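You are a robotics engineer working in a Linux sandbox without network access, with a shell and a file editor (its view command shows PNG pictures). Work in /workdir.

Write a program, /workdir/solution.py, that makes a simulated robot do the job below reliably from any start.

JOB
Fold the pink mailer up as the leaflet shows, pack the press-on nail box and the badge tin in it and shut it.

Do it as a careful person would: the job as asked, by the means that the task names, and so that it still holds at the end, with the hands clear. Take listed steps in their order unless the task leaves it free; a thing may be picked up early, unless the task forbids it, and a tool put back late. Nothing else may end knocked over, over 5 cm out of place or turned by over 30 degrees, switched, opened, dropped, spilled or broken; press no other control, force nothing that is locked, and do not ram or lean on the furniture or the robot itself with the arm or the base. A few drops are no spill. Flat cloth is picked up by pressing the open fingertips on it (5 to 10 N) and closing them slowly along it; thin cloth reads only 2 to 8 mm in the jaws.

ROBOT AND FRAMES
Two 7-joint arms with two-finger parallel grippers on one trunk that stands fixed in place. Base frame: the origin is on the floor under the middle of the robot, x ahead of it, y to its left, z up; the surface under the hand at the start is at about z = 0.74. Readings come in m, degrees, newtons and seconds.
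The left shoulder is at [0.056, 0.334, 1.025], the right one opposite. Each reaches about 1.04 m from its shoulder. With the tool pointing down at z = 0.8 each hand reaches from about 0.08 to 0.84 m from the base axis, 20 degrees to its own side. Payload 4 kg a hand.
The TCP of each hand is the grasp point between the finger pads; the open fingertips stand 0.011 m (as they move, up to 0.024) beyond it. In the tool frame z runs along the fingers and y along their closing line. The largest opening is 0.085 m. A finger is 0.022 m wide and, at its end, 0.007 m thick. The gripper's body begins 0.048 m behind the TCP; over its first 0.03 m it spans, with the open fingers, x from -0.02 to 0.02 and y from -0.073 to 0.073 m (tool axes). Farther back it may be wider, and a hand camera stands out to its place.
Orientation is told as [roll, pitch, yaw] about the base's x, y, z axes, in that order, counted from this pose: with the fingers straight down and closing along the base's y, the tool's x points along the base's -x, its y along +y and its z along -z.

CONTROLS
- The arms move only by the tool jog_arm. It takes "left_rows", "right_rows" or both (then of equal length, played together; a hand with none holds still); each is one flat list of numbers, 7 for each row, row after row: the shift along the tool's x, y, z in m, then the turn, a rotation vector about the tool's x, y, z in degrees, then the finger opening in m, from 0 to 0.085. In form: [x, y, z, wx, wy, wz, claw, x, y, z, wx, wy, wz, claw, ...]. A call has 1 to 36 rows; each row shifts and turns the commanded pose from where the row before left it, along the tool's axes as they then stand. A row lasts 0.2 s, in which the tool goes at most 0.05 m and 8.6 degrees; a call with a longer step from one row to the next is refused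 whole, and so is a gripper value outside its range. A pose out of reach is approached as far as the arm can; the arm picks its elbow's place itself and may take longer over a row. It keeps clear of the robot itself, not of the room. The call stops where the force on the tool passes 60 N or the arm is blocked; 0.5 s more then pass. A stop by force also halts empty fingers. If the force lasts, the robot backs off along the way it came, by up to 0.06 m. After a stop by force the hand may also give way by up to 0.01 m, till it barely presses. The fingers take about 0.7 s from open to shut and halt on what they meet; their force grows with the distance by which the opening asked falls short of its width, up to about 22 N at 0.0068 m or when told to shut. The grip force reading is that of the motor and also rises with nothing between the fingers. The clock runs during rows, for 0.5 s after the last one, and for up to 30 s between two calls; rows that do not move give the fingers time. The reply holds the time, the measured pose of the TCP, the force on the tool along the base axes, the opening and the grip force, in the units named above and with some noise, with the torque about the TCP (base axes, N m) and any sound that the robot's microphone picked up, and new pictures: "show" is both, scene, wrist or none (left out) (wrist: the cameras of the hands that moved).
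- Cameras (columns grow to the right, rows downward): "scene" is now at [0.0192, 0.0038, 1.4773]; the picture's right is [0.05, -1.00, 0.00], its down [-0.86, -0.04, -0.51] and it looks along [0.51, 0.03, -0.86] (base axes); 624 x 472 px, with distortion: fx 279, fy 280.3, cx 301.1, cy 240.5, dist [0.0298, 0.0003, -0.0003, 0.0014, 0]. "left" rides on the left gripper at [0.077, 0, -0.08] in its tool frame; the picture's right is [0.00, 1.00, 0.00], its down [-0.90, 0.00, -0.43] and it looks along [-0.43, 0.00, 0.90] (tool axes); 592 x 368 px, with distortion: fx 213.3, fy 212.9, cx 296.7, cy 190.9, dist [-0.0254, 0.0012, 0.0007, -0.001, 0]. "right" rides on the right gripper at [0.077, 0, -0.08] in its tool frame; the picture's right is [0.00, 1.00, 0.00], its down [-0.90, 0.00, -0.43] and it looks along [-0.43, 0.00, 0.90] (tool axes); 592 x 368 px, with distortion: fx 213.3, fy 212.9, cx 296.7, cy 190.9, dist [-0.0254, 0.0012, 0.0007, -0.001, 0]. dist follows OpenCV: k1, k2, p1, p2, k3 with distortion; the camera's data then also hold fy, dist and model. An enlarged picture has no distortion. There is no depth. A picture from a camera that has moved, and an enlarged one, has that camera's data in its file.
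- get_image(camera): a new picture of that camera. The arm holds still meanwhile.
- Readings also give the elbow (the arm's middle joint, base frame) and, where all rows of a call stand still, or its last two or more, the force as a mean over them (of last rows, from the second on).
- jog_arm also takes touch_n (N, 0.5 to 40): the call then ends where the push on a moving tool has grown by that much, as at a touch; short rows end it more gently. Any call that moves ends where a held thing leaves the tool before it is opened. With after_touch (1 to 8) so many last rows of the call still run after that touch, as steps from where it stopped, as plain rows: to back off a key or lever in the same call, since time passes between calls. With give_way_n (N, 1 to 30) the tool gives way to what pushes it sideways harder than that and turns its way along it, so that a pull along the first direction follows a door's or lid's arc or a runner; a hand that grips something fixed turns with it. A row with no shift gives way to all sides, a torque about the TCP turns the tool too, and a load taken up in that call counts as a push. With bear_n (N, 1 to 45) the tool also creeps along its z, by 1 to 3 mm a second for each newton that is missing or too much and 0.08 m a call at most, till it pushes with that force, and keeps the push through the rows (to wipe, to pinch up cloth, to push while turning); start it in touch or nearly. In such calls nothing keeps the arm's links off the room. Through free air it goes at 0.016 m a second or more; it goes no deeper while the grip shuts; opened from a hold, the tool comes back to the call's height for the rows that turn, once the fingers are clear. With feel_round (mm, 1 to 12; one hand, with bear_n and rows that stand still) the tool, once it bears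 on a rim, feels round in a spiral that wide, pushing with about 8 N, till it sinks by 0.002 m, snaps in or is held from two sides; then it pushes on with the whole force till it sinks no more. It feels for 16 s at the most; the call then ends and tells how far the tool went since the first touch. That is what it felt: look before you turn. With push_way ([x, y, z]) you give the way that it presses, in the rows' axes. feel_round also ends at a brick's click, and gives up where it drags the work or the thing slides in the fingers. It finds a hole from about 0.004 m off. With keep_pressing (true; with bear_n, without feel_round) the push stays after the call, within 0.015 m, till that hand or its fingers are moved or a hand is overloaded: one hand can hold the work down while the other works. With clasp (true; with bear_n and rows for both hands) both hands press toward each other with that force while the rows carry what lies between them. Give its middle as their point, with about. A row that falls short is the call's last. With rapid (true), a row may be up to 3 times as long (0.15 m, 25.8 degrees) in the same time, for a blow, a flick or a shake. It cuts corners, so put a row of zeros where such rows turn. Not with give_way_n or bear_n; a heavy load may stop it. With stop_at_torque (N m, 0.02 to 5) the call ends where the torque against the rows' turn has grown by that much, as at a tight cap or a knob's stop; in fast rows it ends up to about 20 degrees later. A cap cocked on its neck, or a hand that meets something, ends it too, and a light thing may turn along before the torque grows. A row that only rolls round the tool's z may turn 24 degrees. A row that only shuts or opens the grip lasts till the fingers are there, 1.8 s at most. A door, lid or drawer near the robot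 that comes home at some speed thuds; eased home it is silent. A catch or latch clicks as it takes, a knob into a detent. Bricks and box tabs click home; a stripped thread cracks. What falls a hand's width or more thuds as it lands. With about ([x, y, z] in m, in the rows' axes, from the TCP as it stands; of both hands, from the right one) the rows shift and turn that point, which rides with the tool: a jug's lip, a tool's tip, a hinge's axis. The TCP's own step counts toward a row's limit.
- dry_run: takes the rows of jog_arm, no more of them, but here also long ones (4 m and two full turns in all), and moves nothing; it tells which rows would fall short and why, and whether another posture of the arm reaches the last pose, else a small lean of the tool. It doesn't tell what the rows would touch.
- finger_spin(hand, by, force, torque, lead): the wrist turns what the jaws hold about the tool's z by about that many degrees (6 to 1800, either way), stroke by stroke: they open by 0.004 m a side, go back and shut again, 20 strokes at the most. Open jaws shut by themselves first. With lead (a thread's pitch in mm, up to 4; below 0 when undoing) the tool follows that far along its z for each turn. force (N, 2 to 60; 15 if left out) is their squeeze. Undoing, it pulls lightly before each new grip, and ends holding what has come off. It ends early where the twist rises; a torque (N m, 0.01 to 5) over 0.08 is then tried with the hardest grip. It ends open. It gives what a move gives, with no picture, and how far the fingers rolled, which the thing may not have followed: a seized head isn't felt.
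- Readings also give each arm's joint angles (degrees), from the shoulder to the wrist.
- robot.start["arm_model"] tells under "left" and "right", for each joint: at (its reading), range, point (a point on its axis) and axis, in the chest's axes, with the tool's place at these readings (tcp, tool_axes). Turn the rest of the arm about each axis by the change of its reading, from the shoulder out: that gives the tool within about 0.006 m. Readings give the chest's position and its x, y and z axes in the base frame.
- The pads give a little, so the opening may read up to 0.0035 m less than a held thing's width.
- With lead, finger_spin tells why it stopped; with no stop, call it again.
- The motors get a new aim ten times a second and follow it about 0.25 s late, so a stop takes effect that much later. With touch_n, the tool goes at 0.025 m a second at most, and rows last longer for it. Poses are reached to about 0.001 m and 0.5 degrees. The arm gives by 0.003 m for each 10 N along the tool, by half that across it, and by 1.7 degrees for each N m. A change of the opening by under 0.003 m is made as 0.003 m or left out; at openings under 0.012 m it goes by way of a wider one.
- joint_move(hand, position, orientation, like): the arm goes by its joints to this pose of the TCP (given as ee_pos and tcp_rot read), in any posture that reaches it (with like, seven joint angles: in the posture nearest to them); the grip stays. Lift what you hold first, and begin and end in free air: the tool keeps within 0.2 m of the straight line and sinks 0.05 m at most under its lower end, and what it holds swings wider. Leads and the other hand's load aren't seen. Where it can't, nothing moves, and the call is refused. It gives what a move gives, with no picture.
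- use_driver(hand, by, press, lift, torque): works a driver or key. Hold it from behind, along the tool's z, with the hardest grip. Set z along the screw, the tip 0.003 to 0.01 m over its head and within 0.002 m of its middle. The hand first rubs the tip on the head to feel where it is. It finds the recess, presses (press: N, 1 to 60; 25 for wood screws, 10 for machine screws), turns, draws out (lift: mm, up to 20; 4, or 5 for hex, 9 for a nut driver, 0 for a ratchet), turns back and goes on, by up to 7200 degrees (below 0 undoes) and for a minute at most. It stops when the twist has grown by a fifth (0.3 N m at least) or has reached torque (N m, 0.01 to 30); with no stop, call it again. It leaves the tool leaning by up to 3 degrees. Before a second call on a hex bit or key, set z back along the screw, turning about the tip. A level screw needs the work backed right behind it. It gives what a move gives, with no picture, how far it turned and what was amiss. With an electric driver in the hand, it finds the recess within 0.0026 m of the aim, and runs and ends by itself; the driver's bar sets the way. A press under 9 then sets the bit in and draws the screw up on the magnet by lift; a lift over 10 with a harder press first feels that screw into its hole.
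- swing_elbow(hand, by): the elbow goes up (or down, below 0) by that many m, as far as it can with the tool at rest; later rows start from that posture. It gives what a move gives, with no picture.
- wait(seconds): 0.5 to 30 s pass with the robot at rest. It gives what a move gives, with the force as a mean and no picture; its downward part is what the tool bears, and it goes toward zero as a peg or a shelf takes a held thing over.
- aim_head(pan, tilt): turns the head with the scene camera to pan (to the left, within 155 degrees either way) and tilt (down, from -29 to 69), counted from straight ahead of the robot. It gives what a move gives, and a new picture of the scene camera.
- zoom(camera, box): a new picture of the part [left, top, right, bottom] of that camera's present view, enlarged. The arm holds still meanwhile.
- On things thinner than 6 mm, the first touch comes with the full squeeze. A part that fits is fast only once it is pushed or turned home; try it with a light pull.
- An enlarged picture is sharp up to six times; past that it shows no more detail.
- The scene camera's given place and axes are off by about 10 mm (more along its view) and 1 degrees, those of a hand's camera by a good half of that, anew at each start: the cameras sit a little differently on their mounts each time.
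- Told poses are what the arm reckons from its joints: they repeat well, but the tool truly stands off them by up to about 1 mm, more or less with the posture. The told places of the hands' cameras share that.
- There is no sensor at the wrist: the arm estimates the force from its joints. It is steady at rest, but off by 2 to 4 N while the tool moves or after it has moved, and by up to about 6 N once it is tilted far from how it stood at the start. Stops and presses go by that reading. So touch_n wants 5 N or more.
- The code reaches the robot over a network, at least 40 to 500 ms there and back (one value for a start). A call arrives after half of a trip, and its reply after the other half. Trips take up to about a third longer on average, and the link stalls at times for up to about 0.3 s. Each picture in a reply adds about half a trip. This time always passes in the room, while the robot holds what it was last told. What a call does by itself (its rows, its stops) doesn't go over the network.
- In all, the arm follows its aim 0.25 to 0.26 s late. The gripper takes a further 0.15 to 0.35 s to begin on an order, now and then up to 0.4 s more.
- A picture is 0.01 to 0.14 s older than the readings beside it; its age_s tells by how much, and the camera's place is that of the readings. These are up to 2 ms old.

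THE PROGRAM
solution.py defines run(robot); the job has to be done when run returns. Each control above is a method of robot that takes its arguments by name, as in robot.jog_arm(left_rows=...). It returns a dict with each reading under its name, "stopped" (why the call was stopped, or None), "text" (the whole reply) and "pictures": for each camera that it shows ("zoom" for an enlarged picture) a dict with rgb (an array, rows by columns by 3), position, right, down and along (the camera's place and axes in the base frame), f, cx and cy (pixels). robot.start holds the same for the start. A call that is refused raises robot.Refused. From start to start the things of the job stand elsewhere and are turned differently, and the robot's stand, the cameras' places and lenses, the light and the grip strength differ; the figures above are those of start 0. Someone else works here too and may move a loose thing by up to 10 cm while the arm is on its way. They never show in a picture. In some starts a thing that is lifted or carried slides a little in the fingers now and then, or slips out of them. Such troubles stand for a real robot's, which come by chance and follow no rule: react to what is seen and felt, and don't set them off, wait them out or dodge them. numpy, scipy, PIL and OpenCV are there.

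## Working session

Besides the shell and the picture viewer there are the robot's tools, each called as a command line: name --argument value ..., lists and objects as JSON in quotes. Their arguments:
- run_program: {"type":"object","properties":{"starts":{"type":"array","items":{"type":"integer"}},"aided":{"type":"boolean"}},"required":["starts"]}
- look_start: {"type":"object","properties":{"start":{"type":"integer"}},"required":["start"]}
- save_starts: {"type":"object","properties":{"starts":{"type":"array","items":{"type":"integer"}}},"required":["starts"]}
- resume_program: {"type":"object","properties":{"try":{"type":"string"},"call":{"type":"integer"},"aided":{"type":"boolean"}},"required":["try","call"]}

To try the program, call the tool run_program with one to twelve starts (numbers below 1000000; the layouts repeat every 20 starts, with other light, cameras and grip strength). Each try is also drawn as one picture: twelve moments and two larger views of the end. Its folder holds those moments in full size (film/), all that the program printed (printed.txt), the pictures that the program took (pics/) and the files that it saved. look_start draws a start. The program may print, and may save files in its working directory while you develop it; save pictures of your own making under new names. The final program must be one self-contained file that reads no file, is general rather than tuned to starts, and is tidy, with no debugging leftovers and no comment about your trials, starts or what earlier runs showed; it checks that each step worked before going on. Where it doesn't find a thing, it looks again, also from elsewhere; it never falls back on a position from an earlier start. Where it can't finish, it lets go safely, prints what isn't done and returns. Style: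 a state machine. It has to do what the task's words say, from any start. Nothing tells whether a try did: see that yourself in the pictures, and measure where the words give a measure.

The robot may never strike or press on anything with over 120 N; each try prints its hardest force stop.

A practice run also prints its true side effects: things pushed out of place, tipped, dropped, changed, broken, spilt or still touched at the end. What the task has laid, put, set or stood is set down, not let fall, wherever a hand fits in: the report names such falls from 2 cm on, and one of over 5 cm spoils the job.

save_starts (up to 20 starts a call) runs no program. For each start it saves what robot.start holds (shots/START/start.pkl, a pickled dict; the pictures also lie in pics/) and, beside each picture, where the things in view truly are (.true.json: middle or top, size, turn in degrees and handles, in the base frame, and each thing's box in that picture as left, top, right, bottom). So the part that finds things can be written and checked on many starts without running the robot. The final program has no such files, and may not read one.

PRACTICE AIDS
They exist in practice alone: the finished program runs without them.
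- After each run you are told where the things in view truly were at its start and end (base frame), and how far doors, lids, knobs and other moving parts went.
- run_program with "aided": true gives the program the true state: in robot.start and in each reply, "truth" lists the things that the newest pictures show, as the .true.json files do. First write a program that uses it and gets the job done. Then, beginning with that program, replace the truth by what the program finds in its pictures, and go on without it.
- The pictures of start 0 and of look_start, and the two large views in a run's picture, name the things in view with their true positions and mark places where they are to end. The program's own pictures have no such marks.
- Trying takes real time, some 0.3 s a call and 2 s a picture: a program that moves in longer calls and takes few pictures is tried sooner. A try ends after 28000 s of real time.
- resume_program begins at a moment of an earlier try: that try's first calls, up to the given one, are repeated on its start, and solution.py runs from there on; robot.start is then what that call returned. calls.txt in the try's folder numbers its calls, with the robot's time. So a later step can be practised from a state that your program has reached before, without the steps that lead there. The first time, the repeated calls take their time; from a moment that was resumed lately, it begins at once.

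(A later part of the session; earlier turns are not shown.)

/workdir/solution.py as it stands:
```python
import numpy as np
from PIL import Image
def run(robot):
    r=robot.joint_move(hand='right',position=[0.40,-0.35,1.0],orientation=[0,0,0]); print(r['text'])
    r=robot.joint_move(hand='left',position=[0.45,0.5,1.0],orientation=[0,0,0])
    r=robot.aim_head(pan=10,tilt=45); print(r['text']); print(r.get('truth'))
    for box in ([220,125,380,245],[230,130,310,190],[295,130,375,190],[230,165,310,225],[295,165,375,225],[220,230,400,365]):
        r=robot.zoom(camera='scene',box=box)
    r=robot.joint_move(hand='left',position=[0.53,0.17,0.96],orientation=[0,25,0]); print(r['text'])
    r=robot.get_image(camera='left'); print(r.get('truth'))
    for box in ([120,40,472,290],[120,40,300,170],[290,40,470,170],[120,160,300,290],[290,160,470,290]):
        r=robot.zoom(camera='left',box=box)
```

run_program --starts '[0]' --aided true

```text
start 0: the program ran to its end; ended at 16 s after 16 calls; force stops 0; side effects: none; picture: runs/002_start0/film.png
truly, at the start (base frame, m): pink mailer middle [0.474, 0.161, 0.741], turned -84.0 degrees; press-on nail box middle [0.604, 0.382, 0.749], turned 23.0 degrees; pink mailer inside top [0.478, 0.162, 0.743], turned -84.0 degrees; badge tin middle [0.543, -0.21, 0.749], turned -105.0 degrees; pink mailer left inner wall middle [0.453, 0.347, 0.741], turned to -0.0 degrees (shut 90.0, open 0.0); pink mailer left wall top middle [0.457, 0.315, 0.741], turned to -0.0 degrees (shut 90.0, open 0.0); pink mailer left back ear middle [0.54, 0.282, 0.741], turned to 0.0 degrees (shut 90.0, open 0.0); pink mailer left outer wall middle [0.46, 0.283, 0.741], turned to -0.0 degrees (shut 90.0, open 0.0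); pink mailer left lid wing middle [0.621, 0.281, 0.741], turned to 0.0 degrees (shut 90.0, open 0.0); pink mailer left front ear middle [0.383, 0.265, 0.741], turned to -0.0 degrees (shut 90.0, open 0.0); pink mailer right front ear middle [0.407, 0.041, 0.741], turned to -0.0 degrees (shut 90.0, open 0.0); pink mailer back wall middle [0.554, 0.17, 0.741], turned to -0.0 degrees (shut 90.0, open 0.0); pink mailer right inner wall middle [0.494, -0.024, 0.741], turned to -0.0 degrees (shut 90.0, open 0.0); pink mailer right wall top middle [0.491, 0.007, 0.741], turned to -0.0 degrees (shut 90.0, open 0.0); pink mailer right outer wall middle [0.487, 0.04, 0.741], turned to -0.0 degrees (shut 90.0, open 0.0); pink mailer lid middle [0.632, 0.179, 0.741], turned to -0.0 degrees (shut 90.0, open 0.0)
truly, at the end (base frame, m): pink mailer middle [0.474, 0.161, 0.741], turned -84.0 degrees; press-on nail box middle [0.604, 0.382, 0.749], turned 23.0 degrees; pink mailer inside top [0.478, 0.162, 0.743], turned -84.0 degrees; badge tin middle [0.543, -0.21, 0.749], turned -105.0 degrees; pink mailer back wall middle [0.554, 0.17, 0.741], turned to -0.0 degrees (shut 90.0, open 0.0); pink mailer lid middle [0.632, 0.179, 0.741], turned to -0.0 degrees (shut 90.0, open 0.0); pink mailer left back ear middle [0.54, 0.282, 0.741], turned to 0.0 degrees (shut 90.0, open 0.0); pink mailer right back ear middle [0.565, 0.058, 0.741], turned to 0.0 degrees (shut 90.0, open 0.0); pink mailer left outer wall middle [0.46, 0.283, 0.741], turned to -0.0 degrees (shut 90.0, open 0.0); pink mailer front wall middle [0.394, 0.153, 0.741], turned to 0.0 degrees (shut 90.0, open 0.0); pink mailer right outer wall middle [0.487, 0.04, 0.741], turned to -0.0 degrees (shut 90.0, open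 0.0); pink mailer left lid wing middle [0.621, 0.281, 0.741], turned to 0.0 degrees (shut 90.0, open 0.0); pink mailer right lid wing middle [0.644, 0.076, 0.741], turned to 0.0 degrees (shut 90.0, open 0.0); pink mailer left wall top middle [0.457, 0.315, 0.741], turned to -0.0 degrees (shut 90.0, open 0.0); pink mailer right wall top middle [0.491, 0.007, 0.741], turned to -0.0 degrees (shut 90.0, open 0.0); pink mailer left front ear middle [0.383, 0.265, 0.741], turned to -0.0 degrees (shut 90.0, open 0.0)
truly, parts that move: pink mailer left inner wall turns from 90 (shut) to 0 (open) degrees: -0 at the start, -0 to -0 on the way, -0 at the end; pink mailer left wall top turns from 90 (shut) to 0 (open) degrees: -0 at the start, -0 to -0 on the way, -0 at the end; pink mailer left back ear turns from 90 (shut) to 0 (open) degrees: 0 at the start, 0 to 0 on the way, 0 at the end; pink mailer left outer wall turns from 90 (shut) to 0 (open) degrees: -0 at the start, -0 to -0 on the way, -0 at the end; pink mailer left lid wing turns from 90 (shut) to 0 (open) degrees: 0 at the start, 0 to 0 on the way, 0 at the end; pink mailer left front ear turns from 90 (shut) to 0 (open) degrees: -0 at the start, -0 to -0 on the way, -0 at the end; pink mailer right front ear turns from 90 (shut) to 0 (open) degrees: -0 at the start, -0 to -0 on the way, -0 at the end; pink mailer back wall turns from 90 (shut) to 0 (open) degrees: -0 at the start, -0 to -0 on the way, -0 at the end
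, 0.054, 0.018], 'yaw': -105.0, 'tilt': 0, 'foot_top_z': [0.74, 0.758]}, {'name': 'pink mailer back wall', 'centre': [0.554, 0.17, 0.741], 'moves': 'turns', 'axis': [0.11, -0.99, 0.0], 'pivot': [0.525, 0.167, 0.741], 'now': -0.0, 'shut_open': [90.0, 0.0]}, {'name': 'pink mailer lid', 'centre': [0.632, 0.179, 0.741], 'moves': 'turns', 'axis': [0.11, -0.99, 0.0], 'pivot': [0.582, 0.173, 0.741], 'now': -0.0, 'shut_open': [90.0, 0.0]}, {'name': 'pink mailer left back ear', 'centre': [0.54, 0.282, 0.741], 'handles': [[0.534, 0.298, 0.741]], 'moves': 'turns', 'axis': [0.99, 0.11, 0.0], 'pivot': [0.545, 0.26, 0.741], 'now': 0.0, 'shut_open': [90.0, 0.0]}, {'name': 'pink mailer right back ear', 'centre': [0.565, 0.058, 0.741], 'handles': [[0.563, 0.041, 0.741]], 'moves': 'turns', 'axis': [-0.99, -0.11, 0.0], 'pivot': [0.564, 0.081, 0.741], 'now': 0.0, 'shut_open': [90.0, 0.0]}, {'name': 'pink mailer left outer wall', 'centre': [0.46, 0.283, 0.741], 'moves': 'turns', 'axis': [0.99, 0.11, 0.0], 'pivot': [0.463, 0.254, 0.741], 'now': -0.0, 'shut_open': [90.0, 0.0]}, {'name': 'pink mailer front wall', 'centre': [0.394, 0.153, 0.741], 'moves': 'turns', 'axis': [-0.11, 0.99, 0.0], 'pivot': [0.422, 0.156, 0.741], 'now': 0.0, 'shut_open': [90.0, 0.0]}, {'name': 'pink mailer right outer wall', 'centre': [0.487, 0.04, 0.741], 'moves': 'turns', 'axis': [-0.99, -0.11, 0.0], 'pivot': [0.484, 0.069, 0.741], 'now': -0.0, 'shut_open': [90.0, 0.0]}, {'name': 'pink mailer left lid wing', 'centre': [0.621, 0.281, 0.741], 'handles': [[0.629, 0.302, 0.741]], 'moves': 'turns', 'axis': [0.99, 0.11, 0.0], 'pivot': [0.622, 0.26, 0.741], 'now': 0.0, 'shut_open': [90.0, 0.0]}, {'name': 'pink mailer right lid wing', 'centre': [0.644, 0.076, 0.741], 'handles': [[0.656, 0.058, 0.741]], 'moves': 'turns', 'axis':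 [-0.99, -0.11, 0.0], 'pivot': [0.639, 0.097, 0.741], 'now': 0.0, 'shut_open': [90.0, 0.0]}, {'name': 'pink mailer left wall top', 'centre': [0.457, 0.315, 0.741], 'moves': 'turns', 'axis': [0.99, 0.11, 0.0], 'pivot': [0.457, 0.312, 0.741], 'now': -0.0, 'shut_open': [90.0, 0.0]}, {'name': 'pink mailer right wall top', 'centre': [0.491, 0.007, 0.741], 'moves': 'turns', 'axis': [-0.99, -0.11, 0.0], 'pivot': [0.49, 0.011, 0.741], 'now': -0.0, 'shut_open': [90.0, 0.0]}, {'name': 'pink mailer left front ear', 'centre': [0.383, 0.265, 0.741], 'handles': [[0.385, 0.282, 0.741]], 'moves': 'turns', 'axis': [0.99, 0.11, 0.0], 'pivot': [0.383, 0.242, 0.741], 'now': -0.0, 'shut_open': [90.0, 0.0]}]
```

```bash
cd /workdir; ls -la runs/002_start0 runs/002_start0/*/; cat runs/002_start0/calls.txt; python3 -c "
from PIL import Image;import glob
for f in sorted(glob.glob('runs/002_start0/*/*.png')): print(f,Image.open(f).size)"
```

```text
runs/002_start0:
total 1260
drwxr-xr-x 4 agent agent    4096 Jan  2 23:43 .
drwxr-xr-x 3 agent agent    4096 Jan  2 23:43 ..
-rw-r--r-- 1 agent agent     249 Jan  1  1970 calls.txt
drwxr-xr-x 2 agent agent    4096 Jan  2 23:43 film
-rw-r--r-- 1 agent agent 1256581 Jan  1  1970 film.png
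drwxr-xr-x 2 agent agent    4096 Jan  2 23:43 pics
-rw-r--r-- 1 agent agent    7546 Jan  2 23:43 printed.txt
-rw-r--r-- 1 agent agent     797 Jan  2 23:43 solution.py

runs/002_start0/film/:
total 3216
drwxr-xr-x 2 agent agent   4096 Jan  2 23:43 .
drwxr-xr-x 4 agent agent   4096 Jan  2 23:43 ..
-rw-r--r-- 1 agent agent 267902 Jan  1  1970 00_0s.png
-rw-r--r-- 1 agent agent 267902 Jan  1  1970 01_0s.png
-rw-r--r-- 1 agent agent 252653 Jan  1  1970 02_6s.png
-rw-r--r-- 1 agent agent 252653 Jan  1  1970 03_6s.png
-rw-r--r-- 1 agent agent 252653 Jan  1  1970 04_6s.png
-rw-r--r-- 1 agent agent 295330 Jan  1  1970 05_8s.png
-rw-r--r-- 1 agent agent 295330 Jan  1  1970 06_8s.png
-rw-r--r-- 1 agent agent 269657 Jan  1  1970 07_14s.png
-rw-r--r-- 1 agent agent 269657 Jan  1  1970 08_14s.png
-rw-r--r-- 1 agent agent 269657 Jan  1  1970 09_14s.png
-rw-r--r-- 1 agent agent 284318 Jan  1  1970 10_16s.png
-rw-r--r-- 1 agent agent 284318 Jan  1  1970 11_16s.png

runs/002_start0/pics/:
total 5020
drwxr-xr-x 2 agent agent   4096 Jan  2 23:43 .
drwxr-xr-x 4 agent agent   4096 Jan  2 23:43 ..
-rw-r--r-- 1 agent agent    271 Jan  1  1970 000_left.json
-rw-r--r-- 1 agent agent 278656 Jan  1  1970 000_left.png
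-rw-r--r-- 1 agent agent    272 Jan  1  1970 000_right.json
-rw-r--r-- 1 agent agent 258330 Jan  1  1970 000_right.png
-rw-r--r-- 1 agent agent    273 Jan  1  1970 000_scene.json
-rw-r--r-- 1 agent agent 405656 Jan  1  1970 000_scene.png
-rw-r--r-- 1 agent agent    274 Jan  1  1970 004_scene.json
-rw-r--r-- 1 agent agent 428207 Jan  1  1970 004_scene.png
-rw-r--r-- 1 agent agent    198 Jan  1  1970 005_zoom.json
-rw-r--r-- 1 agent agent 388659 Jan  1  1970 005_zoom.png
-rw-r--r-- 1 agent agent    198 Jan  1  1970 006_zoom.json
-rw-r--r-- 1 agent agent 359938 Jan  1  1970 006_zoom.png
-rw-r--r-- 1 agent agent    197 Jan  1  1970 007_zoom.json
-rw-r--r-- 1 agent agent 349079 Jan  1  1970 007_zoom.png
-rw-r--r-- 1 agent agent    198 Jan  1  1970 008_zoom.json
-rw-r--r-- 1 agent agent 368660 Jan  1  1970 008_zoom.png
-rw-r--r-- 1 agent agent    197 Jan  1  1970 009_zoom.json
-rw-r--r-- 1 agent agent 368744 Jan  1  1970 009_zoom.png
-rw-r--r-- 1 agent agent    195 Jan  1  1970 010_zoom.json
-rw-r--r-- 1 agent agent 337952 Jan  1  1970 010_zoom.png
-rw-r--r-- 1 agent agent    264 Jan  1  1970 013_left.json
-rw-r--r-- 1 agent agent 260840 Jan  1  1970 013_left.png
-rw-r--r-- 1 agent agent    188 Jan  1  1970 014_zoom.json
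-rw-r--r-- 1 agent agent 262802 Jan  1  1970 014_zoom.png
-rw-r--r-- 1 agent agent    186 Jan  1  1970 015_zoom.json
-rw-r--r-- 1 agent agent 235856 Jan  1  1970 015_zoom.png
-rw-r--r-- 1 agent agent    185 Jan  1  1970 016_zoom.json
-rw-r--r-- 1 agent agent 231415 Jan  1  1970 016_zoom.png
-rw-r--r-- 1 agent agent    185 Jan  1  1970 017_zoom.json
-rw-r--r-- 1 agent agent 238950 Jan  1  1970 017_zoom.png
-rw-r--r-- 1 agent agent    184 Jan  1  1970 018_zoom.json
-rw-r--r-- 1 agent agent 253414 Jan  1  1970 018_zoom.png
1 4.4 s joint_move
2 6.2 s joint_move
3 7.6 s aim_head
4 8.0 s zoom
5 8.3 s zoom
6 8.7 s zoom
7 9.0 s zoom
8 9.4 s zoom
9 9.7 s zoom
10 13.7 s joint_move
11 13.9 s get_image
12 14.2 s zoom
13 14.6 s zoom
14 14.9 s zoom
15 15.3 s zoom
16 15.7 s zoom
runs/002_start0/film/00_0s.png (640, 400)
runs/002_start0/film/01_0s.png (640, 400)
runs/002_start0/film/02_6s.png (640, 400)
runs/002_start0/film/03_6s.png (640, 400)
runs/002_start0/film/04_6s.png (640, 400)
runs/002_start0/film/05_8s.png (640, 400)
runs/002_start0/film/06_8s.png (640, 400)
runs/002_start0/film/07_14s.png (640, 400)
runs/002_start0/film/08_14s.png (640, 400)
runs/002_start0/film/09_14s.png (640, 400)
runs/002_start0/film/10_16s.png (640, 400)
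runs/002_start0/film/11_16s.png (640, 400)
runs/002_start0/pics/000_left.png (592, 368)
runs/002_start0/pics/000_right.png (592, 368)
runs/002_start0/pics/000_scene.png (624, 472)
runs/002_start0/pics/004_scene.png (624, 472)
runs/002_start0/pics/005_zoom.png (624, 471)
runs/002_start0/pics/006_zoom.png (624, 471)
runs/002_start0/pics/007_zoom.png (624, 471)
runs/002_start0/pics/008_zoom.png (624, 471)
runs/002_start0/pics/009_zoom.png (624, 471)
runs/002_start0/pics/010_zoom.png (624, 471)
runs/002_start0/pics/013_left.png (592, 368)
runs/002_start0/pics/014_zoom.png (592, 373)
runs/002_start0/pics/015_zoom.png (592, 373)
runs/002_start0/pics/016_zoom.png (592, 373)
runs/002_start0/pics/017_zoom.png (592, 373)
runs/002_start0/pics/018_zoom.png (592, 373)
```

View /workdir/runs/002_start0/film.png

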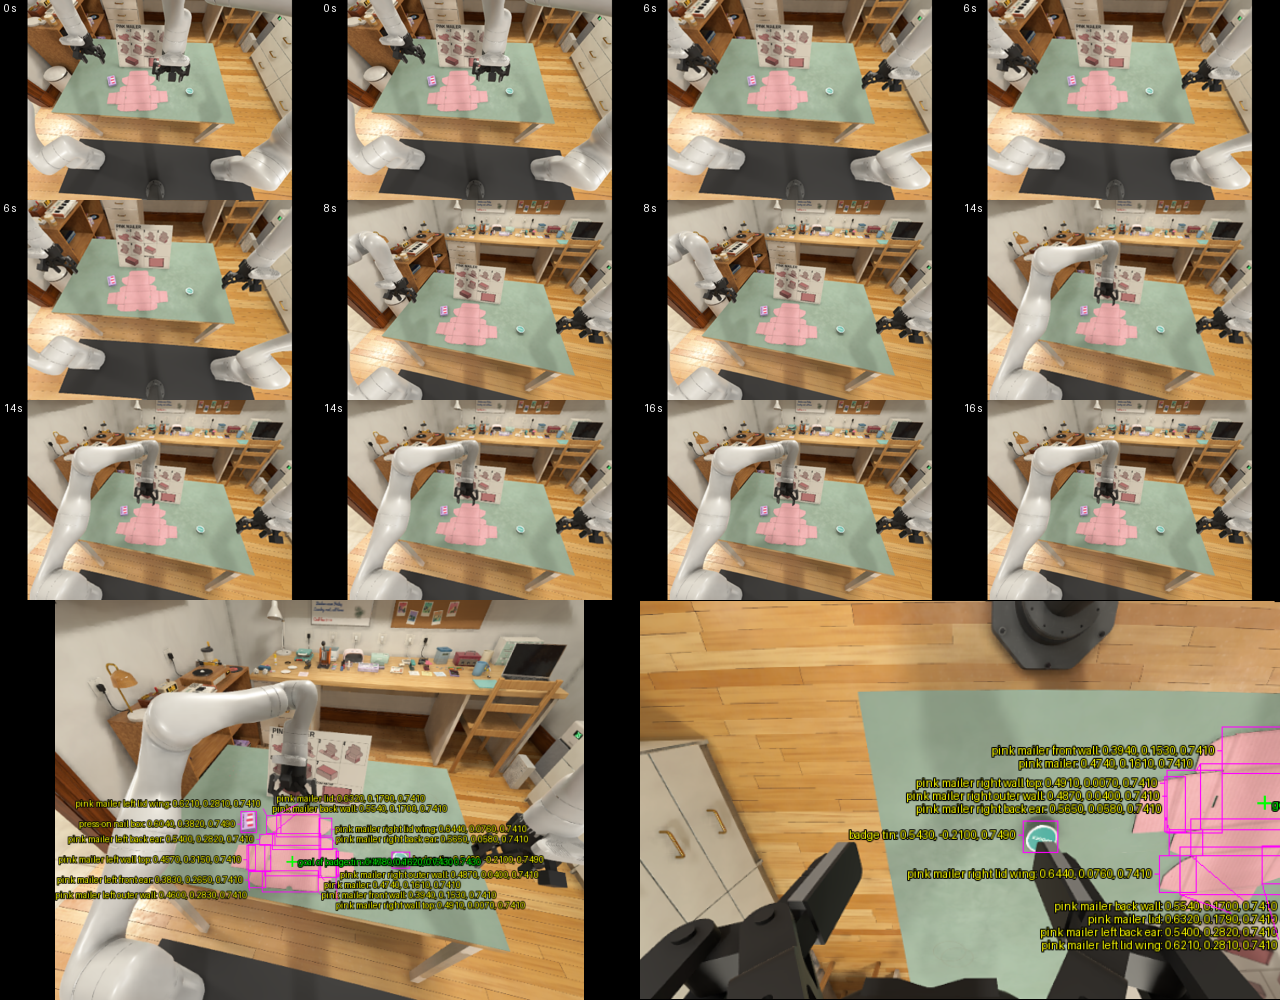

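```bash
cd /workdir; mkdir -p tools; cat > tools/mont.py <<'E'
import sys
from PIL import Image, ImageDraw
def mont(files,out,cols=3,scale=1.0):
    ims=[Image.open(f).convert('RGB') for f in files]
    ims=[i.resize((int(i.width*scale),int(i.height*scale)),Image.LANCZOS) for i in ims]
    w=max(i.width for i in ims);h=max(i.height for i in ims)
    cols=min(cols,len(ims))
    W=Image.new('RGB',(w*cols,h*((len(ims)+cols-1)//cols)))
    for k,(i,f) in enumerate(zip(ims,files)):
        ImageDraw.Draw(i).text((3,3),f.split('/')[-1],fill=(255,255,0),stroke_width=1,stroke_fill=(0,0,0))
        W.paste(i,((k%cols)*w,(k//cols)*h))
    W.save(out)
if __name__=='__main__':
    mont(sys.argv[3:],'/workdir/pics/m.png',int(sys.argv[1]),float(sys.argv[2]))
E
python3 tools/mont.py 3 1 runs/002_start0/pics/0{05,06,07,08,09,10}_zoom.png; cp pics/m.png pics/m1.png; python3 tools/mont.py 3 1 runs/002_start0/pics/01[3-8]*.png
```

```text
(no output)
```

View /workdir/pics/m1.png

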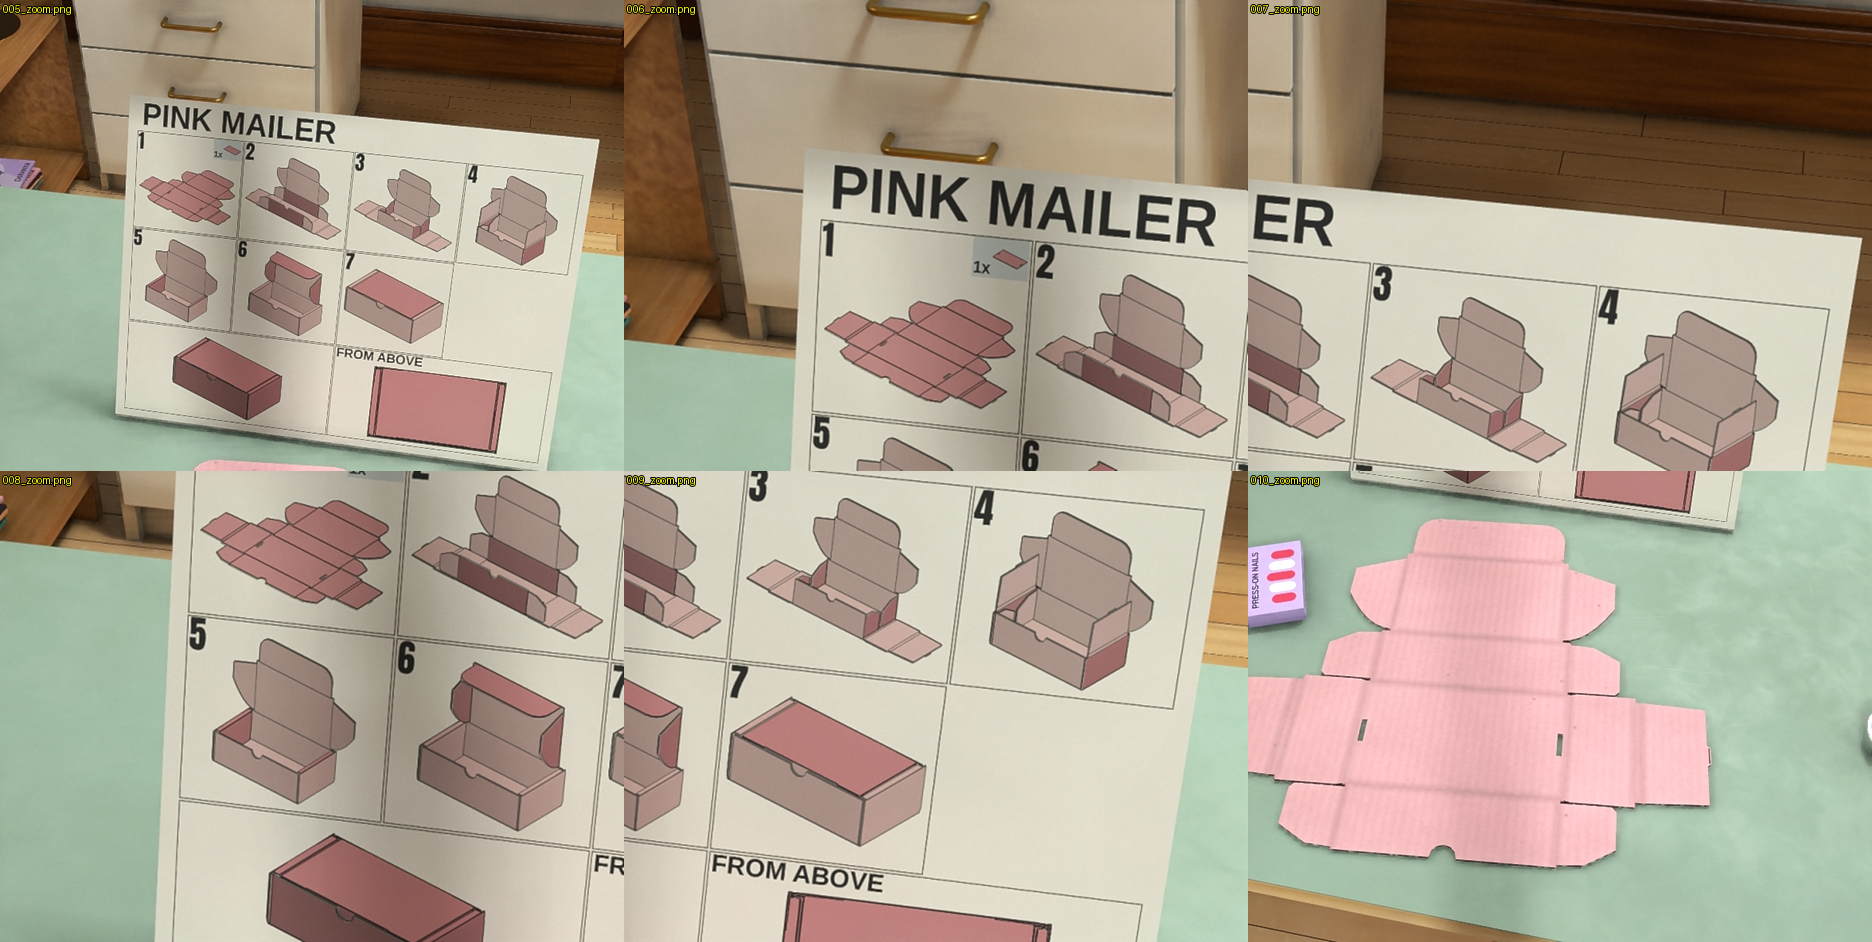

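View /workdir/pics/m.png

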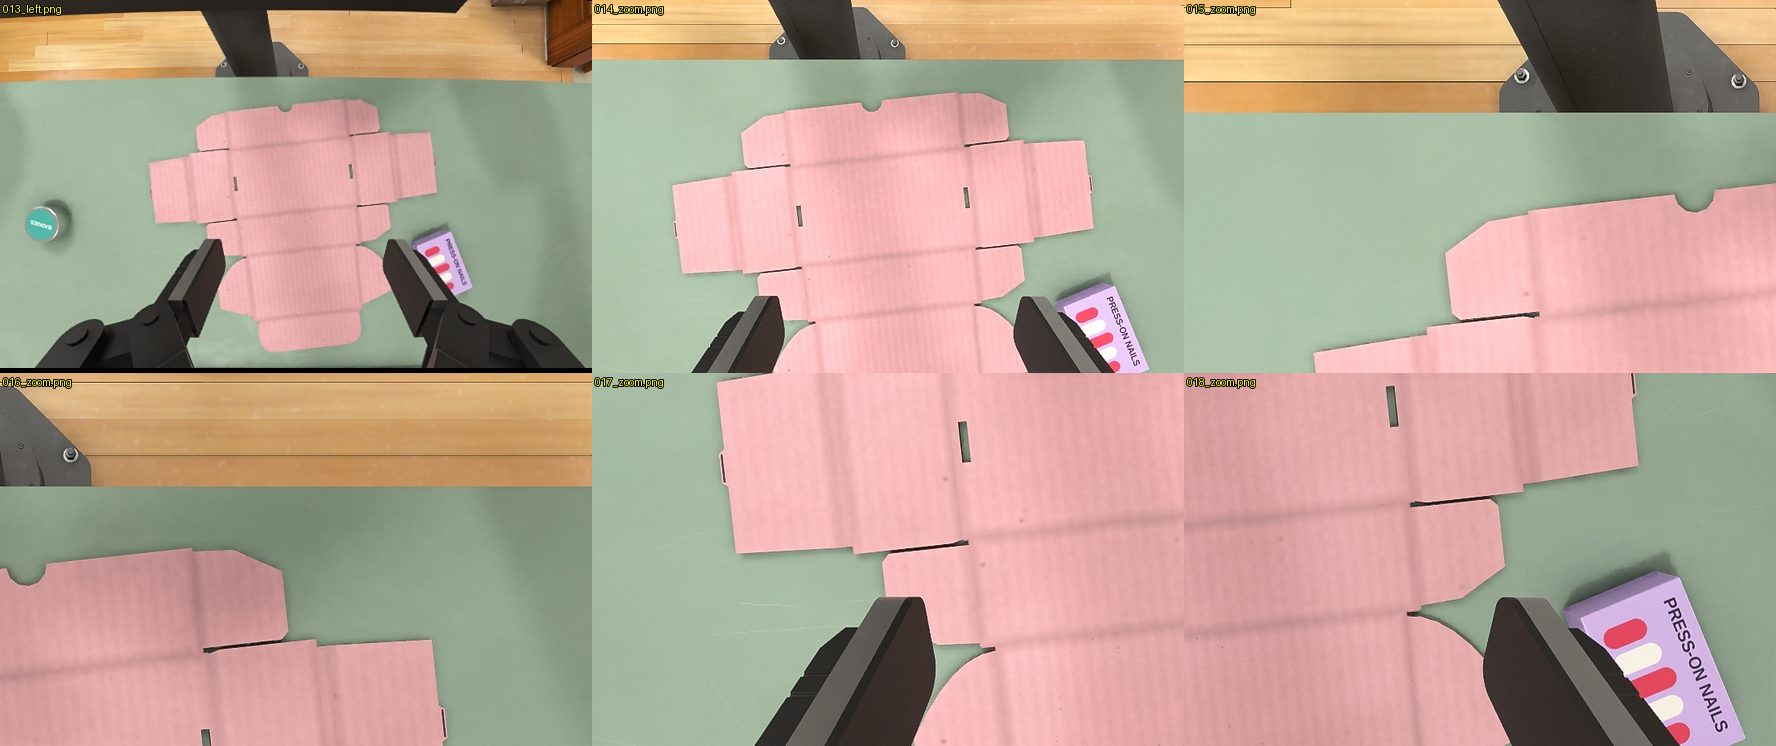

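```bash
cd /workdir; cat > tools/geom0.py <<'E'
import json,glob,numpy as np
from scipy.optimize import least_squares
D=[]
for s in range(20):
    T={}
    for f in glob.glob(f'shots/{s}/pics/*.true.json'):
        for t in json.load(open(f))['things']: T[t['name']]=t
    P={}
    for n,t in T.items():
        if n.startswith('pink mailer') and 'centre' in t:
            P[n[12:]+' c']=t['centre']
            if 'pivot' in t: P[n[12:]+' p']=t['pivot']
            if 'handles' in t: P[n[12:]+' h']=t['handles'][0]
    D.append((T['pink mailer'],P))
poses=[np.array([m['centre'][0],m['centre'][1],np.radians(m['yaw'])]) for m,_ in D]
def R(a): return np.array([[np.cos(a),-np.sin(a)],[np.sin(a),np.cos(a)]])
for it in range(10):
    L={}
    for p,(m,P) in zip(poses,D):
        for k,v in P.items(): L.setdefault(k,[]).append(R(p[2]).T@(np.array(v[:2])-p[:2]))
    M={k:np.mean(v,0) for k,v in L.items()}
    for k in M:
        if 'left' in k:
            k2=k.replace('left','right'); a=(M[k]*[-1,1]+M[k2])/2; M[k2]=a; M[k]=a*[-1,1]
        elif 'right' not in k: M[k][0]=0
    poses=[least_squares(lambda p:np.concatenate([R(p[2])@M[k]+p[:2]-v[:2] for k,v in P.items()]),p).x for p,(m,P) in zip(poses,D)]
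for k in sorted(M):
    if 'left' not in k: print(k,np.round(M[k]*1000,2),np.round(np.std(L[k],0)*1000,2),len(L[k]))
json.dump([list(p) for p in poses],open('tools/true_poses.json','w'))
json.dump({k:list(v) for k,v in M.items()},open('tools/marks.json','w'))
print(np.round(np.array(poses)*[1,1,180/np.pi],4))
E
python3 tools/geom0.py; cat runs/002_start0/pics/014_zoom.json; grep -v "^\[" runs/002_start0/printed.txt | head -24
```

```text
 c [0.   0.02] [0.28 0.32] 20
back wall c [ 0.   80.71] [0.24 0.26] 17
back wall p [ 0.   51.42] [0.31 0.22] 17
front wall c [  0.   -80.43] [0.25 0.29] 6
front wall p [  0.   -51.55] [0.16 0.39] 6
lid c [  0.  159.4] [0.23 0.2 ] 11
lid p [  0.   109.52] [0.19 0.26] 11
right back ear c [112.42  79.12] [0.24 0.22] 15
right back ear h [129.42  75.28] [0.28 0.3 ] 15
right back ear p [89.87 81.16] [0.29 0.23] 15
right front ear c [112.42 -79.12] [0.33 0.27] 18
right front ear h [129.37 -75.29] [0.24 0.21] 18
right front ear p [ 89.87 -81.35] [0.23 0.26] 18
right inner wall c [1.8628e+02 3.0000e-02] [0.25 0.29] 20
right inner wall h [ 2.0717e+02 -6.0000e-02] [0.26 0.2 ] 20
right inner wall p [158.1  -0. ] [0.29 0.28] 20
right lid wing c [103.13 159.79] [0.34 0.31] 10
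right lid wing h [122.96 169.93] [0.38 0.19] 10
right lid wing p [ 81.97 157.79] [0.31 0.25] 10
right outer wall c [ 1.2252e+02 -8.0000e-02] [0.28 0.27] 20
right outer wall p [ 9.323e+01 -3.000e-02] [0.3  0.26] 20
right wall top c [1.5479e+02 1.0000e-02] [0.27 0.25] 20
right wall top p [ 1.5131e+02 -1.1000e-01] [0.28 0.26] 20
tuck flap c [  0.  234.7] [0.2  0.26] 4
tuck flap h [  0.   251.88] [0.13 0.13] 4
tuck flap p [  0.   209.42] [0.15 0.13] 4
[[ 4.737000e-01  1.614000e-01 -8.373470e+01]
 [ 3.895000e-01 -5.820000e-02 -7.925180e+01]
 [ 4.450000e-01 -6.880000e-02 -1.007182e+02]
 [ 5.437000e-01  3.650000e-02  1.064641e+02]
 [ 3.990000e-01  9.440000e-02 -6.990760e+01]
 [ 5.105000e-01  9.110000e-02 -5.087030e+01]
 [ 4.830000e-01 -1.330000e-02 -9.883370e+01]
 [ 4.735000e-01  1.598000e-01 -9.425120e+01]
 [ 4.304000e-01  4.390000e-02 -7.945630e+01]
 [ 4.803000e-01  1.049000e-01  3.470420e+01]
 [ 4.300000e-01  2.080000e-02 -9.917650e+01]
 [ 5.346000e-01 -8.960000e-02 -1.277273e+02]
 [ 6.104000e-01  8.400000e-02  1.058731e+02]
 [ 4.509000e-01 -1.060000e-01 -8.635730e+01]
 [ 4.154000e-01 -1.203000e-01 -7.814360e+01]
 [ 4.752000e-01  3.210000e-02 -7.974520e+01]
 [ 6.548000e-01  4.360000e-02  1.084855e+02]
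 [ 4.926000e-01 -2.660000e-02 -5.947650e+01]
 [ 3.856000e-01  5.300000e-02 -5.088080e+01]
 [ 4.887000e-01 -8.020000e-02 -8.054570e+01]]
{"position": [0.495, 0.1713, 1.0653], "right": [0.0019, 1.0, 0.0009], "down": [1.0, -0.0019, 0.0054], "along": [0.0054, 0.0009, -1.0], "f": 308.5, "cx": 296.1, "cy": 226.2, "age_s": 0.038}t: 4.4
left_ee_pos: [0.5096, 0.3651, 1.0218]
left_tcp_rot: [-0.1, 0.0, 0.0]
left_contact_force: [0.3, -0.5, 1.4]
left_ft_torque: [0.3, 0.04, 0.06]
left_opening: 0.0851
left_grasp_force: 0.0
left_joint angles: [-45.8, 53.8, -96.3, 83.8, 54.2, 98.7, 137.1]
left_elbow: [0.285, 0.579, 1.2788]
right_ee_pos: [0.4003, -0.3501, 1.0001]
right_tcp_rot: [0.1, -0.1, -0.2]
right_contact_force: [-0.6, 1.0, 0.2]
right_ft_torque: [-0.32, -0.02, -0.07]
right_opening: 0.0851
right_grasp_force: 0.1
right_joint angles: [118.8, -51.9, 70.4, 108.9, 48.0, 92.7, 124.2]
right_elbow: [0.2261, -0.6118, 1.2889]
chest position: [0.0001, 0.0, 1.0248]
chest axes: [[1.0, 0.0, 0.0], [0.0, 1.0, 0.0], [0.0, 0.0, 1.0]]
head pan, tilt: [2.9, 59.2]
t: 7.6
left_ee_pos: [0.4499, 0.5002, 1.0003]
left_tcp_rot: [0.0, 0.0, 0.0]
left_contact_force: [-0.2, 1.0, -0.1]
```

```bash
cd /workdir; mkdir -p dev; cat > dev/lib.py <<'E'
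import numpy as np, cv2, pickle
from scipy.spatial.transform import Rotation as Rot
from scipy.optimize import least_squares
np.set_printoptions(precision=4,suppress=True,linewidth=200)
DOWN=np.diag([-1.,1.,-1.])
def unit(v): v=np.asarray(v,float); return v/np.linalg.norm(v)
def rot(axis,deg): return Rot.from_rotvec(unit(axis)*np.radians(deg)).as_matrix()
def frame(p=(0,0,0),R=np.eye(3)):
    T=np.eye(4); T[:3,:3]=R; T[:3,3]=p; return T
def axes(z,x):
    z=unit(z); x=np.asarray(x,float); x=unit(x-z*(x@z)); return np.column_stack([x,np.cross(z,x),z])
def tip_len(o): return 0.011+np.sqrt(0.0575**2-(0.037-(0.085-o)/2)**2)-0.044
def rpy(R): return Rot.from_matrix(R@DOWN).as_euler('xyz',degrees=True)
X,Y,Z=np.eye(3)
inv=np.linalg.inv
class Bot:
    def __init__(s,robot):
        s.r=robot; s.last=robot.start; s.M=np.eye(4)
        s.cmd={h:s.meas(h) for h in('left','right')}
        s.o={h:float(np.clip(robot.start[h+'_opening'],0,0.085)) for h in s.cmd}
        for h in s.o:
            if s.o[h]<0.004: s.o[h]=0
        s.T={}; s.note(robot.start)
    def note(s,r):
        if 'left_ee_pos' in r: s.last=r
        for t in r.get('truth') or []: s.T[t['name'].replace('pink mailer ','')]=dict(t,t=s.last['t'])
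        return r
    def meas(s,h): return frame(s.last[h+'_ee_pos'],Rot.from_euler('xyz',s.last[h+'_tcp_rot'],degrees=True).as_matrix()@DOWN)
    def rows(s,h,way,v=0.2,w=40):
        T=s.cmd[h]; o=s.o[h]; out=[]
        for W in way:
            if np.isscalar(W):
                o=W; out.append(([0]*6+[o],T,o)); continue
            o2=o
            if isinstance(W,tuple): W,o2=W
            W=s.M@W
            dp=W[:3,3]-T[:3,3]; rv=Rot.from_matrix(T[:3,:3].T@W[:3,:3]).as_rotvec(degrees=True)
            n=int(max(1,np.ceil(np.linalg.norm(dp)/(v*0.2)),np.ceil(np.linalg.norm(rv)/(w*0.2))))
            for i in range(n):
                oo=o+(o2-o)*(i+1)/n
                row=[*(T[:3,:3].T@dp/n),*(rv/n),oo]
                T=frame(T[:3,3]+dp/n,T[:3,:3]@Rot.from_rotvec(rv/n,degrees=True).as_matrix())
                out.append((row,T,oo))
            o=o2
        return out
    def move(s,v=0.2,w=40,left=None,right=None,**kw):
        P={h:s.rows(h,way,v,w) for h,way in(('left',left),('right',right)) if way is not None}
        n=max(map(len,P.values()))
        for h in P: P[h]+=[([0]*6+[P[h][-1][2]],*P[h][-1][1:])]*(n-len(P[h]))
        for i in range(0,n,36):
            r=s.note(s.r.jog_arm(**{h+'_rows':[float(x) for q in P[h][i:i+36] for x in q[0]] for h in P},**kw))
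            for h in P: _,s.cmd[h],s.o[h]=P[h][i:i+36][-1]
            extra=[l for l in r['text'].split('\n') if not l.startswith(('t:','left_','right_','chest','head'))]
            if r['stopped'] or extra: print('   !!',r['stopped'],extra)
            if r['stopped']:
                for h in P: s.cmd[h]=s.meas(h)
                break
        return r
    def go(s,h,way,**kw): return s.move(**{h:way},**kw)
    def jm(s,h,W,like=None):
        W=s.M@W
        kw={'like':[float(a) for a in like]} if like is not None else {}
        s.note(s.r.joint_move(hand=h,position=W[:3,3].tolist(),orientation=rpy(W[:3,:3]).tolist(),**kw)); s.cmd[h]=s.meas(h)
    def here(s,h): return inv(s.M)@s.cmd[h]
    def st(s,h,tag=''):
        m=s.meas(h); L=inv(s.M)@m; o=s.last[h+'_opening']; Rm=s.M[:3,:3].T
        print(f"{tag} t={s.last['t']} {h} tip",np.round((L[:3,3]+L[:3,2]*tip_len(o))*1000,1),'err',np.round(Rm@(m[:3,3]-s.cmd[h][:3,3])*1000,1),np.round(Rm@Rot.from_matrix(m[:3,:3]@s.cmd[h][:3,:3].T).as_rotvec(degrees=True),1),'F',np.round(Rm@s.last[h+'_contact_force'],1),'o',o)
    def zoom_at(s,p=(0,0.03,0.03),half=0.25,cam='scene'):
        c=s.cam; P=(s.M@[*p,1])[:3]-c['position']; d=P@c['along']
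        u=c['cx']+c['f']*(P@c['right'])/d; v=c['cy']+c['f']*(P@c['down'])/d; a=c['f']*half/d
        return s.note(s.r.zoom(camera=cam,box=[int(u-a),int(v-a*.75),int(u+a),int(v+a*.75)]))
    def head(s):
        p=s.M[:3,3]; r=s.note(s.r.aim_head(pan=float(np.degrees(np.arctan2(p[1],p[0]))),tilt=float(np.degrees(np.arctan2(1.477-p[2],np.hypot(p[0],p[1])))))); s.cam=r['pictures']['scene']
    def look(s,tag='',**kw):
        r=s.zoom_at(**kw); s.show(r,tag)
    def show(s,r,tag=''):
        ab=lambda n:''.join(w[0] for w in n.replace('pink mailer ','').split()).upper()
        tr=r.get('truth') or []
        m=[t for t in tr if t['name']=='pink mailer']
        print('LOOK',tag,s.last['t'],' '.join(sorted(f"{ab(t['name'])}={t['now']:.0f}" for t in tr if 'now' in t)),*[(np.round((inv(s.M)@[*t['centre'],1])[:3]*1000),t['yaw'],t['tilt']) for t in m])
def tip(p,R,o=0.,off=(0,0,0)):
    return frame(np.asarray(p,float)-R@(np.array([0,0,tip_len(o)])+off),R)
E
python3 - <<'E' >> /workdir/dev/lib.py
import json
print('POSES=',[[round(x,5) for x in p] for p in json.load(open('/workdir/tools/true_poses.json'))])
print('def true_frame(k): p=POSES[k]; return frame([p[0],p[1],0.74],rot(Z,np.degrees(p[2])))')
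E
cat > dev/e1.py <<'E'
def run(robot):
    b=Bot(robot); 
    b.move(left=[frame([0.45,0.35,1.0],DOWN)],right=[frame([0.45,-0.3,1.0],DOWN)])
    b.st('left'); b.st('right')
    b.M=true_frame(15); b.head(); b.look()
    # outline pictures with the camera looking straight down
    Rl=rot(X,-25.5)@axes(-Z,-Y)
    for c in ([0,0.07,0.33],):
        b.go('left',[frame(np.array(c)-Rl@[0.077,0,-0.08]+[0,0.1,0],Rl)]); b.st('left')
        b.show(b.note(robot.get_image(camera='left')))
        for box in ([130,0,300,106],[290,0,460,106],[130,80,300,186],[290,80,460,186],[200,150,390,270]):
            b.show(robot.zoom(camera='left',box=box))
    # touch semantics
    Rr=axes(-Z,-Y)
    b.move(left=[frame([-0.3,0,0.2],Rr),0.],right=[tip([0.27,-0.05,0.01],Rr),0.]); b.st('right')
    b.go('right',[tip([0.27,-0.05,-0.005],Rr)],v=0.01,touch_n=5); b.st('right','touch'); print(b.last['text'])
    b.go('right',[0.,0.]); b.st('right','zero')
    b.go('right',[tip([0.27,-0.05,0.005],Rr)]); b.st('right','up')
    for z in (0.002,0.001,0,-0.001,-0.002,-0.003,-0.003,-0.003,-0.004,0.0,0.002,0.1):
        b.go('right',[tip([0.27,-0.05,z],Rr)]); b.st('right',str(z))
    # gripper geometry pictures
    b.M=np.eye(4); c=b.cam
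    P=c['position']+0.55*c['along']
    for R in (axes(-c['right'],c['along']),axes(-c['right'],-c['down'])):
        b.jm('right',frame(P+0.06*R[:,2],R)); b.st('right','jm')
        b.go('right',[0.,0.]); b.st('right','jm0')
        for o in (0.,0.085):
            b.go('right',[o]); b.st('right'); print(b.meas('right').tolist())
            b.zoom_at(P,0.15)
E
cat dev/lib.py dev/e1.py > solution.py
```

```text
(no output)
```

run_program --starts '[15]' --aided true

```text
start 15: the program ran to its end; ended at 48 s after 38 calls; force stops 0; side effects: none; picture: runs/003_start15/film.png
truly, at the start (base frame, m): pink mailer middle [0.475, 0.032, 0.741], turned -80.0 degrees; press-on nail box middle [0.577, 0.316, 0.749], turned -125.0 degrees; pink mailer inside top [0.479, 0.033, 0.743], turned -80.0 degrees; badge tin middle [0.549, -0.309, 0.749], turned -94.0 degrees; pink mailer left inner wall middle [0.442, 0.215, 0.741], turned to -0.0 degrees (shut 90.0, open 0.0); pink mailer left wall top middle [0.448, 0.185, 0.741], turned to -0.0 degrees (shut 90.0, open 0.0); pink mailer left back ear middle [0.533, 0.157, 0.741], turned to 0.0 degrees (shut 90.0, open 0.0); pink mailer left outer wall middle [0.453, 0.153, 0.741], turned to -0.0 degrees (shut 90.0, open 0.0); pink mailer right inner wall middle [0.508, -0.151, 0.741], turned to -0.0 degrees (shut 90.0, open 0.0); pink mailer right wall top middle [0.503, -0.12, 0.741], turned to -0.0 degrees (shut 90.0, open 0.0); pink mailer left lid wing middle [0.614, 0.162, 0.741], turned to 0.0 degrees (shut 90.0, open 0.0); pink mailer right outer wall middle [0.497, -0.088, 0.741], turned to -0.0 degrees (shut 90.0, open 0.0); pink mailer left front ear middle [0.377, 0.129,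 0.741], turned to -0.0 degrees (shut 90.0, open 0.0); pink mailer right back ear middle [0.573, -0.064, 0.741], turned to 0.0 degrees (shut 90.0, open 0.0); pink mailer right front ear middle [0.418, -0.093, 0.741], turned to -0.0 degrees (shut 90.0, open 0.0); pink mailer back wall middle [0.555, 0.047, 0.741], turned to -0.0 degrees (shut 90.0, open 0.0)
truly, at the end (base frame, m): pink mailer middle [0.475, 0.032, 0.741], turned -80.0 degrees; press-on nail box middle [0.577, 0.316, 0.749], turned -125.0 degrees; pink mailer inside top [0.479, 0.033, 0.743], turned -80.0 degrees; badge tin middle [0.549, -0.309, 0.749], turned -94.0 degrees; pink mailer left inner wall middle [0.442, 0.215, 0.741], turned to -0.0 degrees (shut 90.0, open 0.0); pink mailer left front ear middle [0.377, 0.129, 0.741], turned to -0.0 degrees (shut 90.0, open 0.0); pink mailer left wall top middle [0.448, 0.185, 0.741], turned to -0.0 degrees (shut 90.0, open 0.0); pink mailer front wall middle [0.396, 0.018, 0.741], turned to 0.0 degrees (shut 90.0, open 0.0); pink mailer left outer wall middle [0.453, 0.153, 0.741], turned to -0.0 degrees (shut 90.0, open 0.0); pink mailer left back ear middle [0.533, 0.157, 0.741], turned to 0.0 degrees (shut 90.0, open 0.0); pink mailer right front ear middle [0.418, -0.093, 0.741], turned to -0.0 degrees (shut 90.0, open 0.0); pink mailer back wall middle [0.555, 0.047, 0.741], turned to -0.0 degrees (shut 90.0, open 0.0); pink mailer right outer wall middle [0.497, -0.088, 0.741], turned to -0.0 degrees (shut 90.0, open 0.0); pink mailer left lid wing middle [0.614, 0.162, 0.741], turned to 0.0 degrees (shut 90.0, open 0.0); pink mailer right wall top middle [0.503, -0.12, 0.741], turned to -0.0 degrees (shut 90.0, open 0.0); pink mailer right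 back ear middle [0.573, -0.064, 0.741], turned to 0.0 degrees (shut 90.0, open 0.0)
truly, parts that move: pink mailer left inner wall turns from 90 (shut) to 0 (open) degrees: -0 at the start, -0 to -0 on the way, -0 at the end; pink mailer left wall top turns from 90 (shut) to 0 (open) degrees: -0 at the start, -0 to -0 on the way, -0 at the end; pink mailer left back ear turns from 90 (shut) to 0 (open) degrees: 0 at the start, 0 to 0 on the way, 0 at the end; pink mailer left outer wall turns from 90 (shut) to 0 (open) degrees: -0 at the start, -0 to -0 on the way, -0 at the end; pink mailer right inner wall turns from 90 (shut) to 0 (open) degrees: -0 at the start, -0 to -0 on the way, -0 at the end; pink mailer right wall top turns from 90 (shut) to 0 (open) degrees: -0 at the start, -0 to -0 on the way, -0 at the end; pink mailer left lid wing turns from 90 (shut) to 0 (open) degrees: 0 at the start, 0 to 0 on the way, 0 at the end; pink mailer right outer wall turns from 90 (shut) to 0 (open) degrees: -0 at the start, -0 to -0 on the way, -0 at the end
[270.4 -50.1   1.9] err [ 0.3 -0.1 -0.1] [ 0.  -0.1  0.1] F [-1.1 -0.8  0.7] o 0.0
   !! None ["right joints allow a turn about the tool's z of: [360.0, -60.0]"]
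0.1 t=25.9 right tip [270.5 -50.1 100.4] err [ 0.4 -0.1  0.4] [ 0.1 -0.1  0.1] F [ 0.9 -1.3 -0.3] o 0.0
jm t=33.6 right tip [ 314.   109.7 1018.6] err [0. 0. 0.] [0. 0. 0.] F [ 0.7 -1.   0.8] o 0.0
   !! None ["right joints allow a turn about the tool's z of: [290.0, -140.0]"]
jm0 t=34.6 right tip [ 314.5  109.6 1018.4] err [ 0.5 -0.1 -0.2] [ 0.  -0.1 -0. ] F [ 1.2 -1.   0.9] o 0.0
   !! None ["right joints allow a turn about the tool's z of: [290.0, -140.0]"]
 t=35.4 right tip [ 314.4  109.6 1018.4] err [ 0.4 -0.1 -0.2] [ 0.  -0.1 -0. ] F [ 1.2 -1.1  1. ] o 0.0
[[0.5419166093809614, -0.8377929722076949, -0.06655316819235041, 0.316], [0.03694416809533141, -0.055365615483665837, 0.9977824297239649, 0.0854], [-0.8396198645344133, -0.5431736226488836, 0.0009480177751301222, 1.0184], [0.0, 0.0, 0.0, 1.0]]
   !! None ["right joints allow a turn about the tool's z of: [290.0, -140.0]"]
 t=37.3 right tip [ 315.3   96.5 1018.4] err [ 0.4 -0.1 -0.2] [ 0.  -0.1 -0. ] F [ 1.2 -1.1  1.1] o 0.0848
[[0.5419166093809614, -0.8377929722076949, -0.06655316819235041, 0.316], [0.03694416809533141, -0.055365615483665837, 0.9977824297239649, 0.0854], [-0.8396198645344133, -0.5431736226488836, 0.0009480177751301222, 1.0184], [0.0, 0.0, 0.0, 1.0]]
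jm t=42.6 right tip [ 315.2   96.8 1018.8] err [0. 0. 0.] [0. 0. 0.] F [ 2.2 -1.  -0.6] o 0.0848
   !! None ["right joints allow a turn about the tool's z of: [360.0, -50.0]"]
jm0 t=44.6 right tip [ 314.3  109.9 1018.8] err [0. 0. 0.] [0. 0. 0.] F [ 2.2 -1.  -0.6] o 0.0
   !! None ["right joints allow a turn about the tool's z of: [360.0, -50.0]"]
 t=45.4 right tip [ 314.3  109.9 1018.8] err [0. 0. 0.] [0. 0. 0.] F [ 2.  -1.  -0.6] o 0.0
[[0.839562077617489, 0.5388697445901507, -0.06895590034182153, 0.316], [0.057235600431950556, 0.03848583313322141, 0.9976186278790287, 0.0857], [0.5402403204776551, -0.8415095002514159, 0.001468712637938234, 1.0188], [0.0, 0.0, 0.0, 1.0]]
   !! None ["right joints allow a turn about the tool's z of: [360.0, -50.0]"]
 t=47.4 right tip [ 315.2   96.6 1018.8] err [0. 0. 0.] [0. 0. 0.] F [ 2.1 -1.  -0.6] o 0.0852
[[0.839562077617489, 0.5388697445901507, -0.06895590034182153, 0.316], [0.057235600431950556, 0.03848583313322141, 0.9976186278790287, 0.0857], [0.5402403204776551, -0.8415095002514159, 0.001468712637938234, 1.0188], [0.0, 0.0, 0.0, 1.0]]
```

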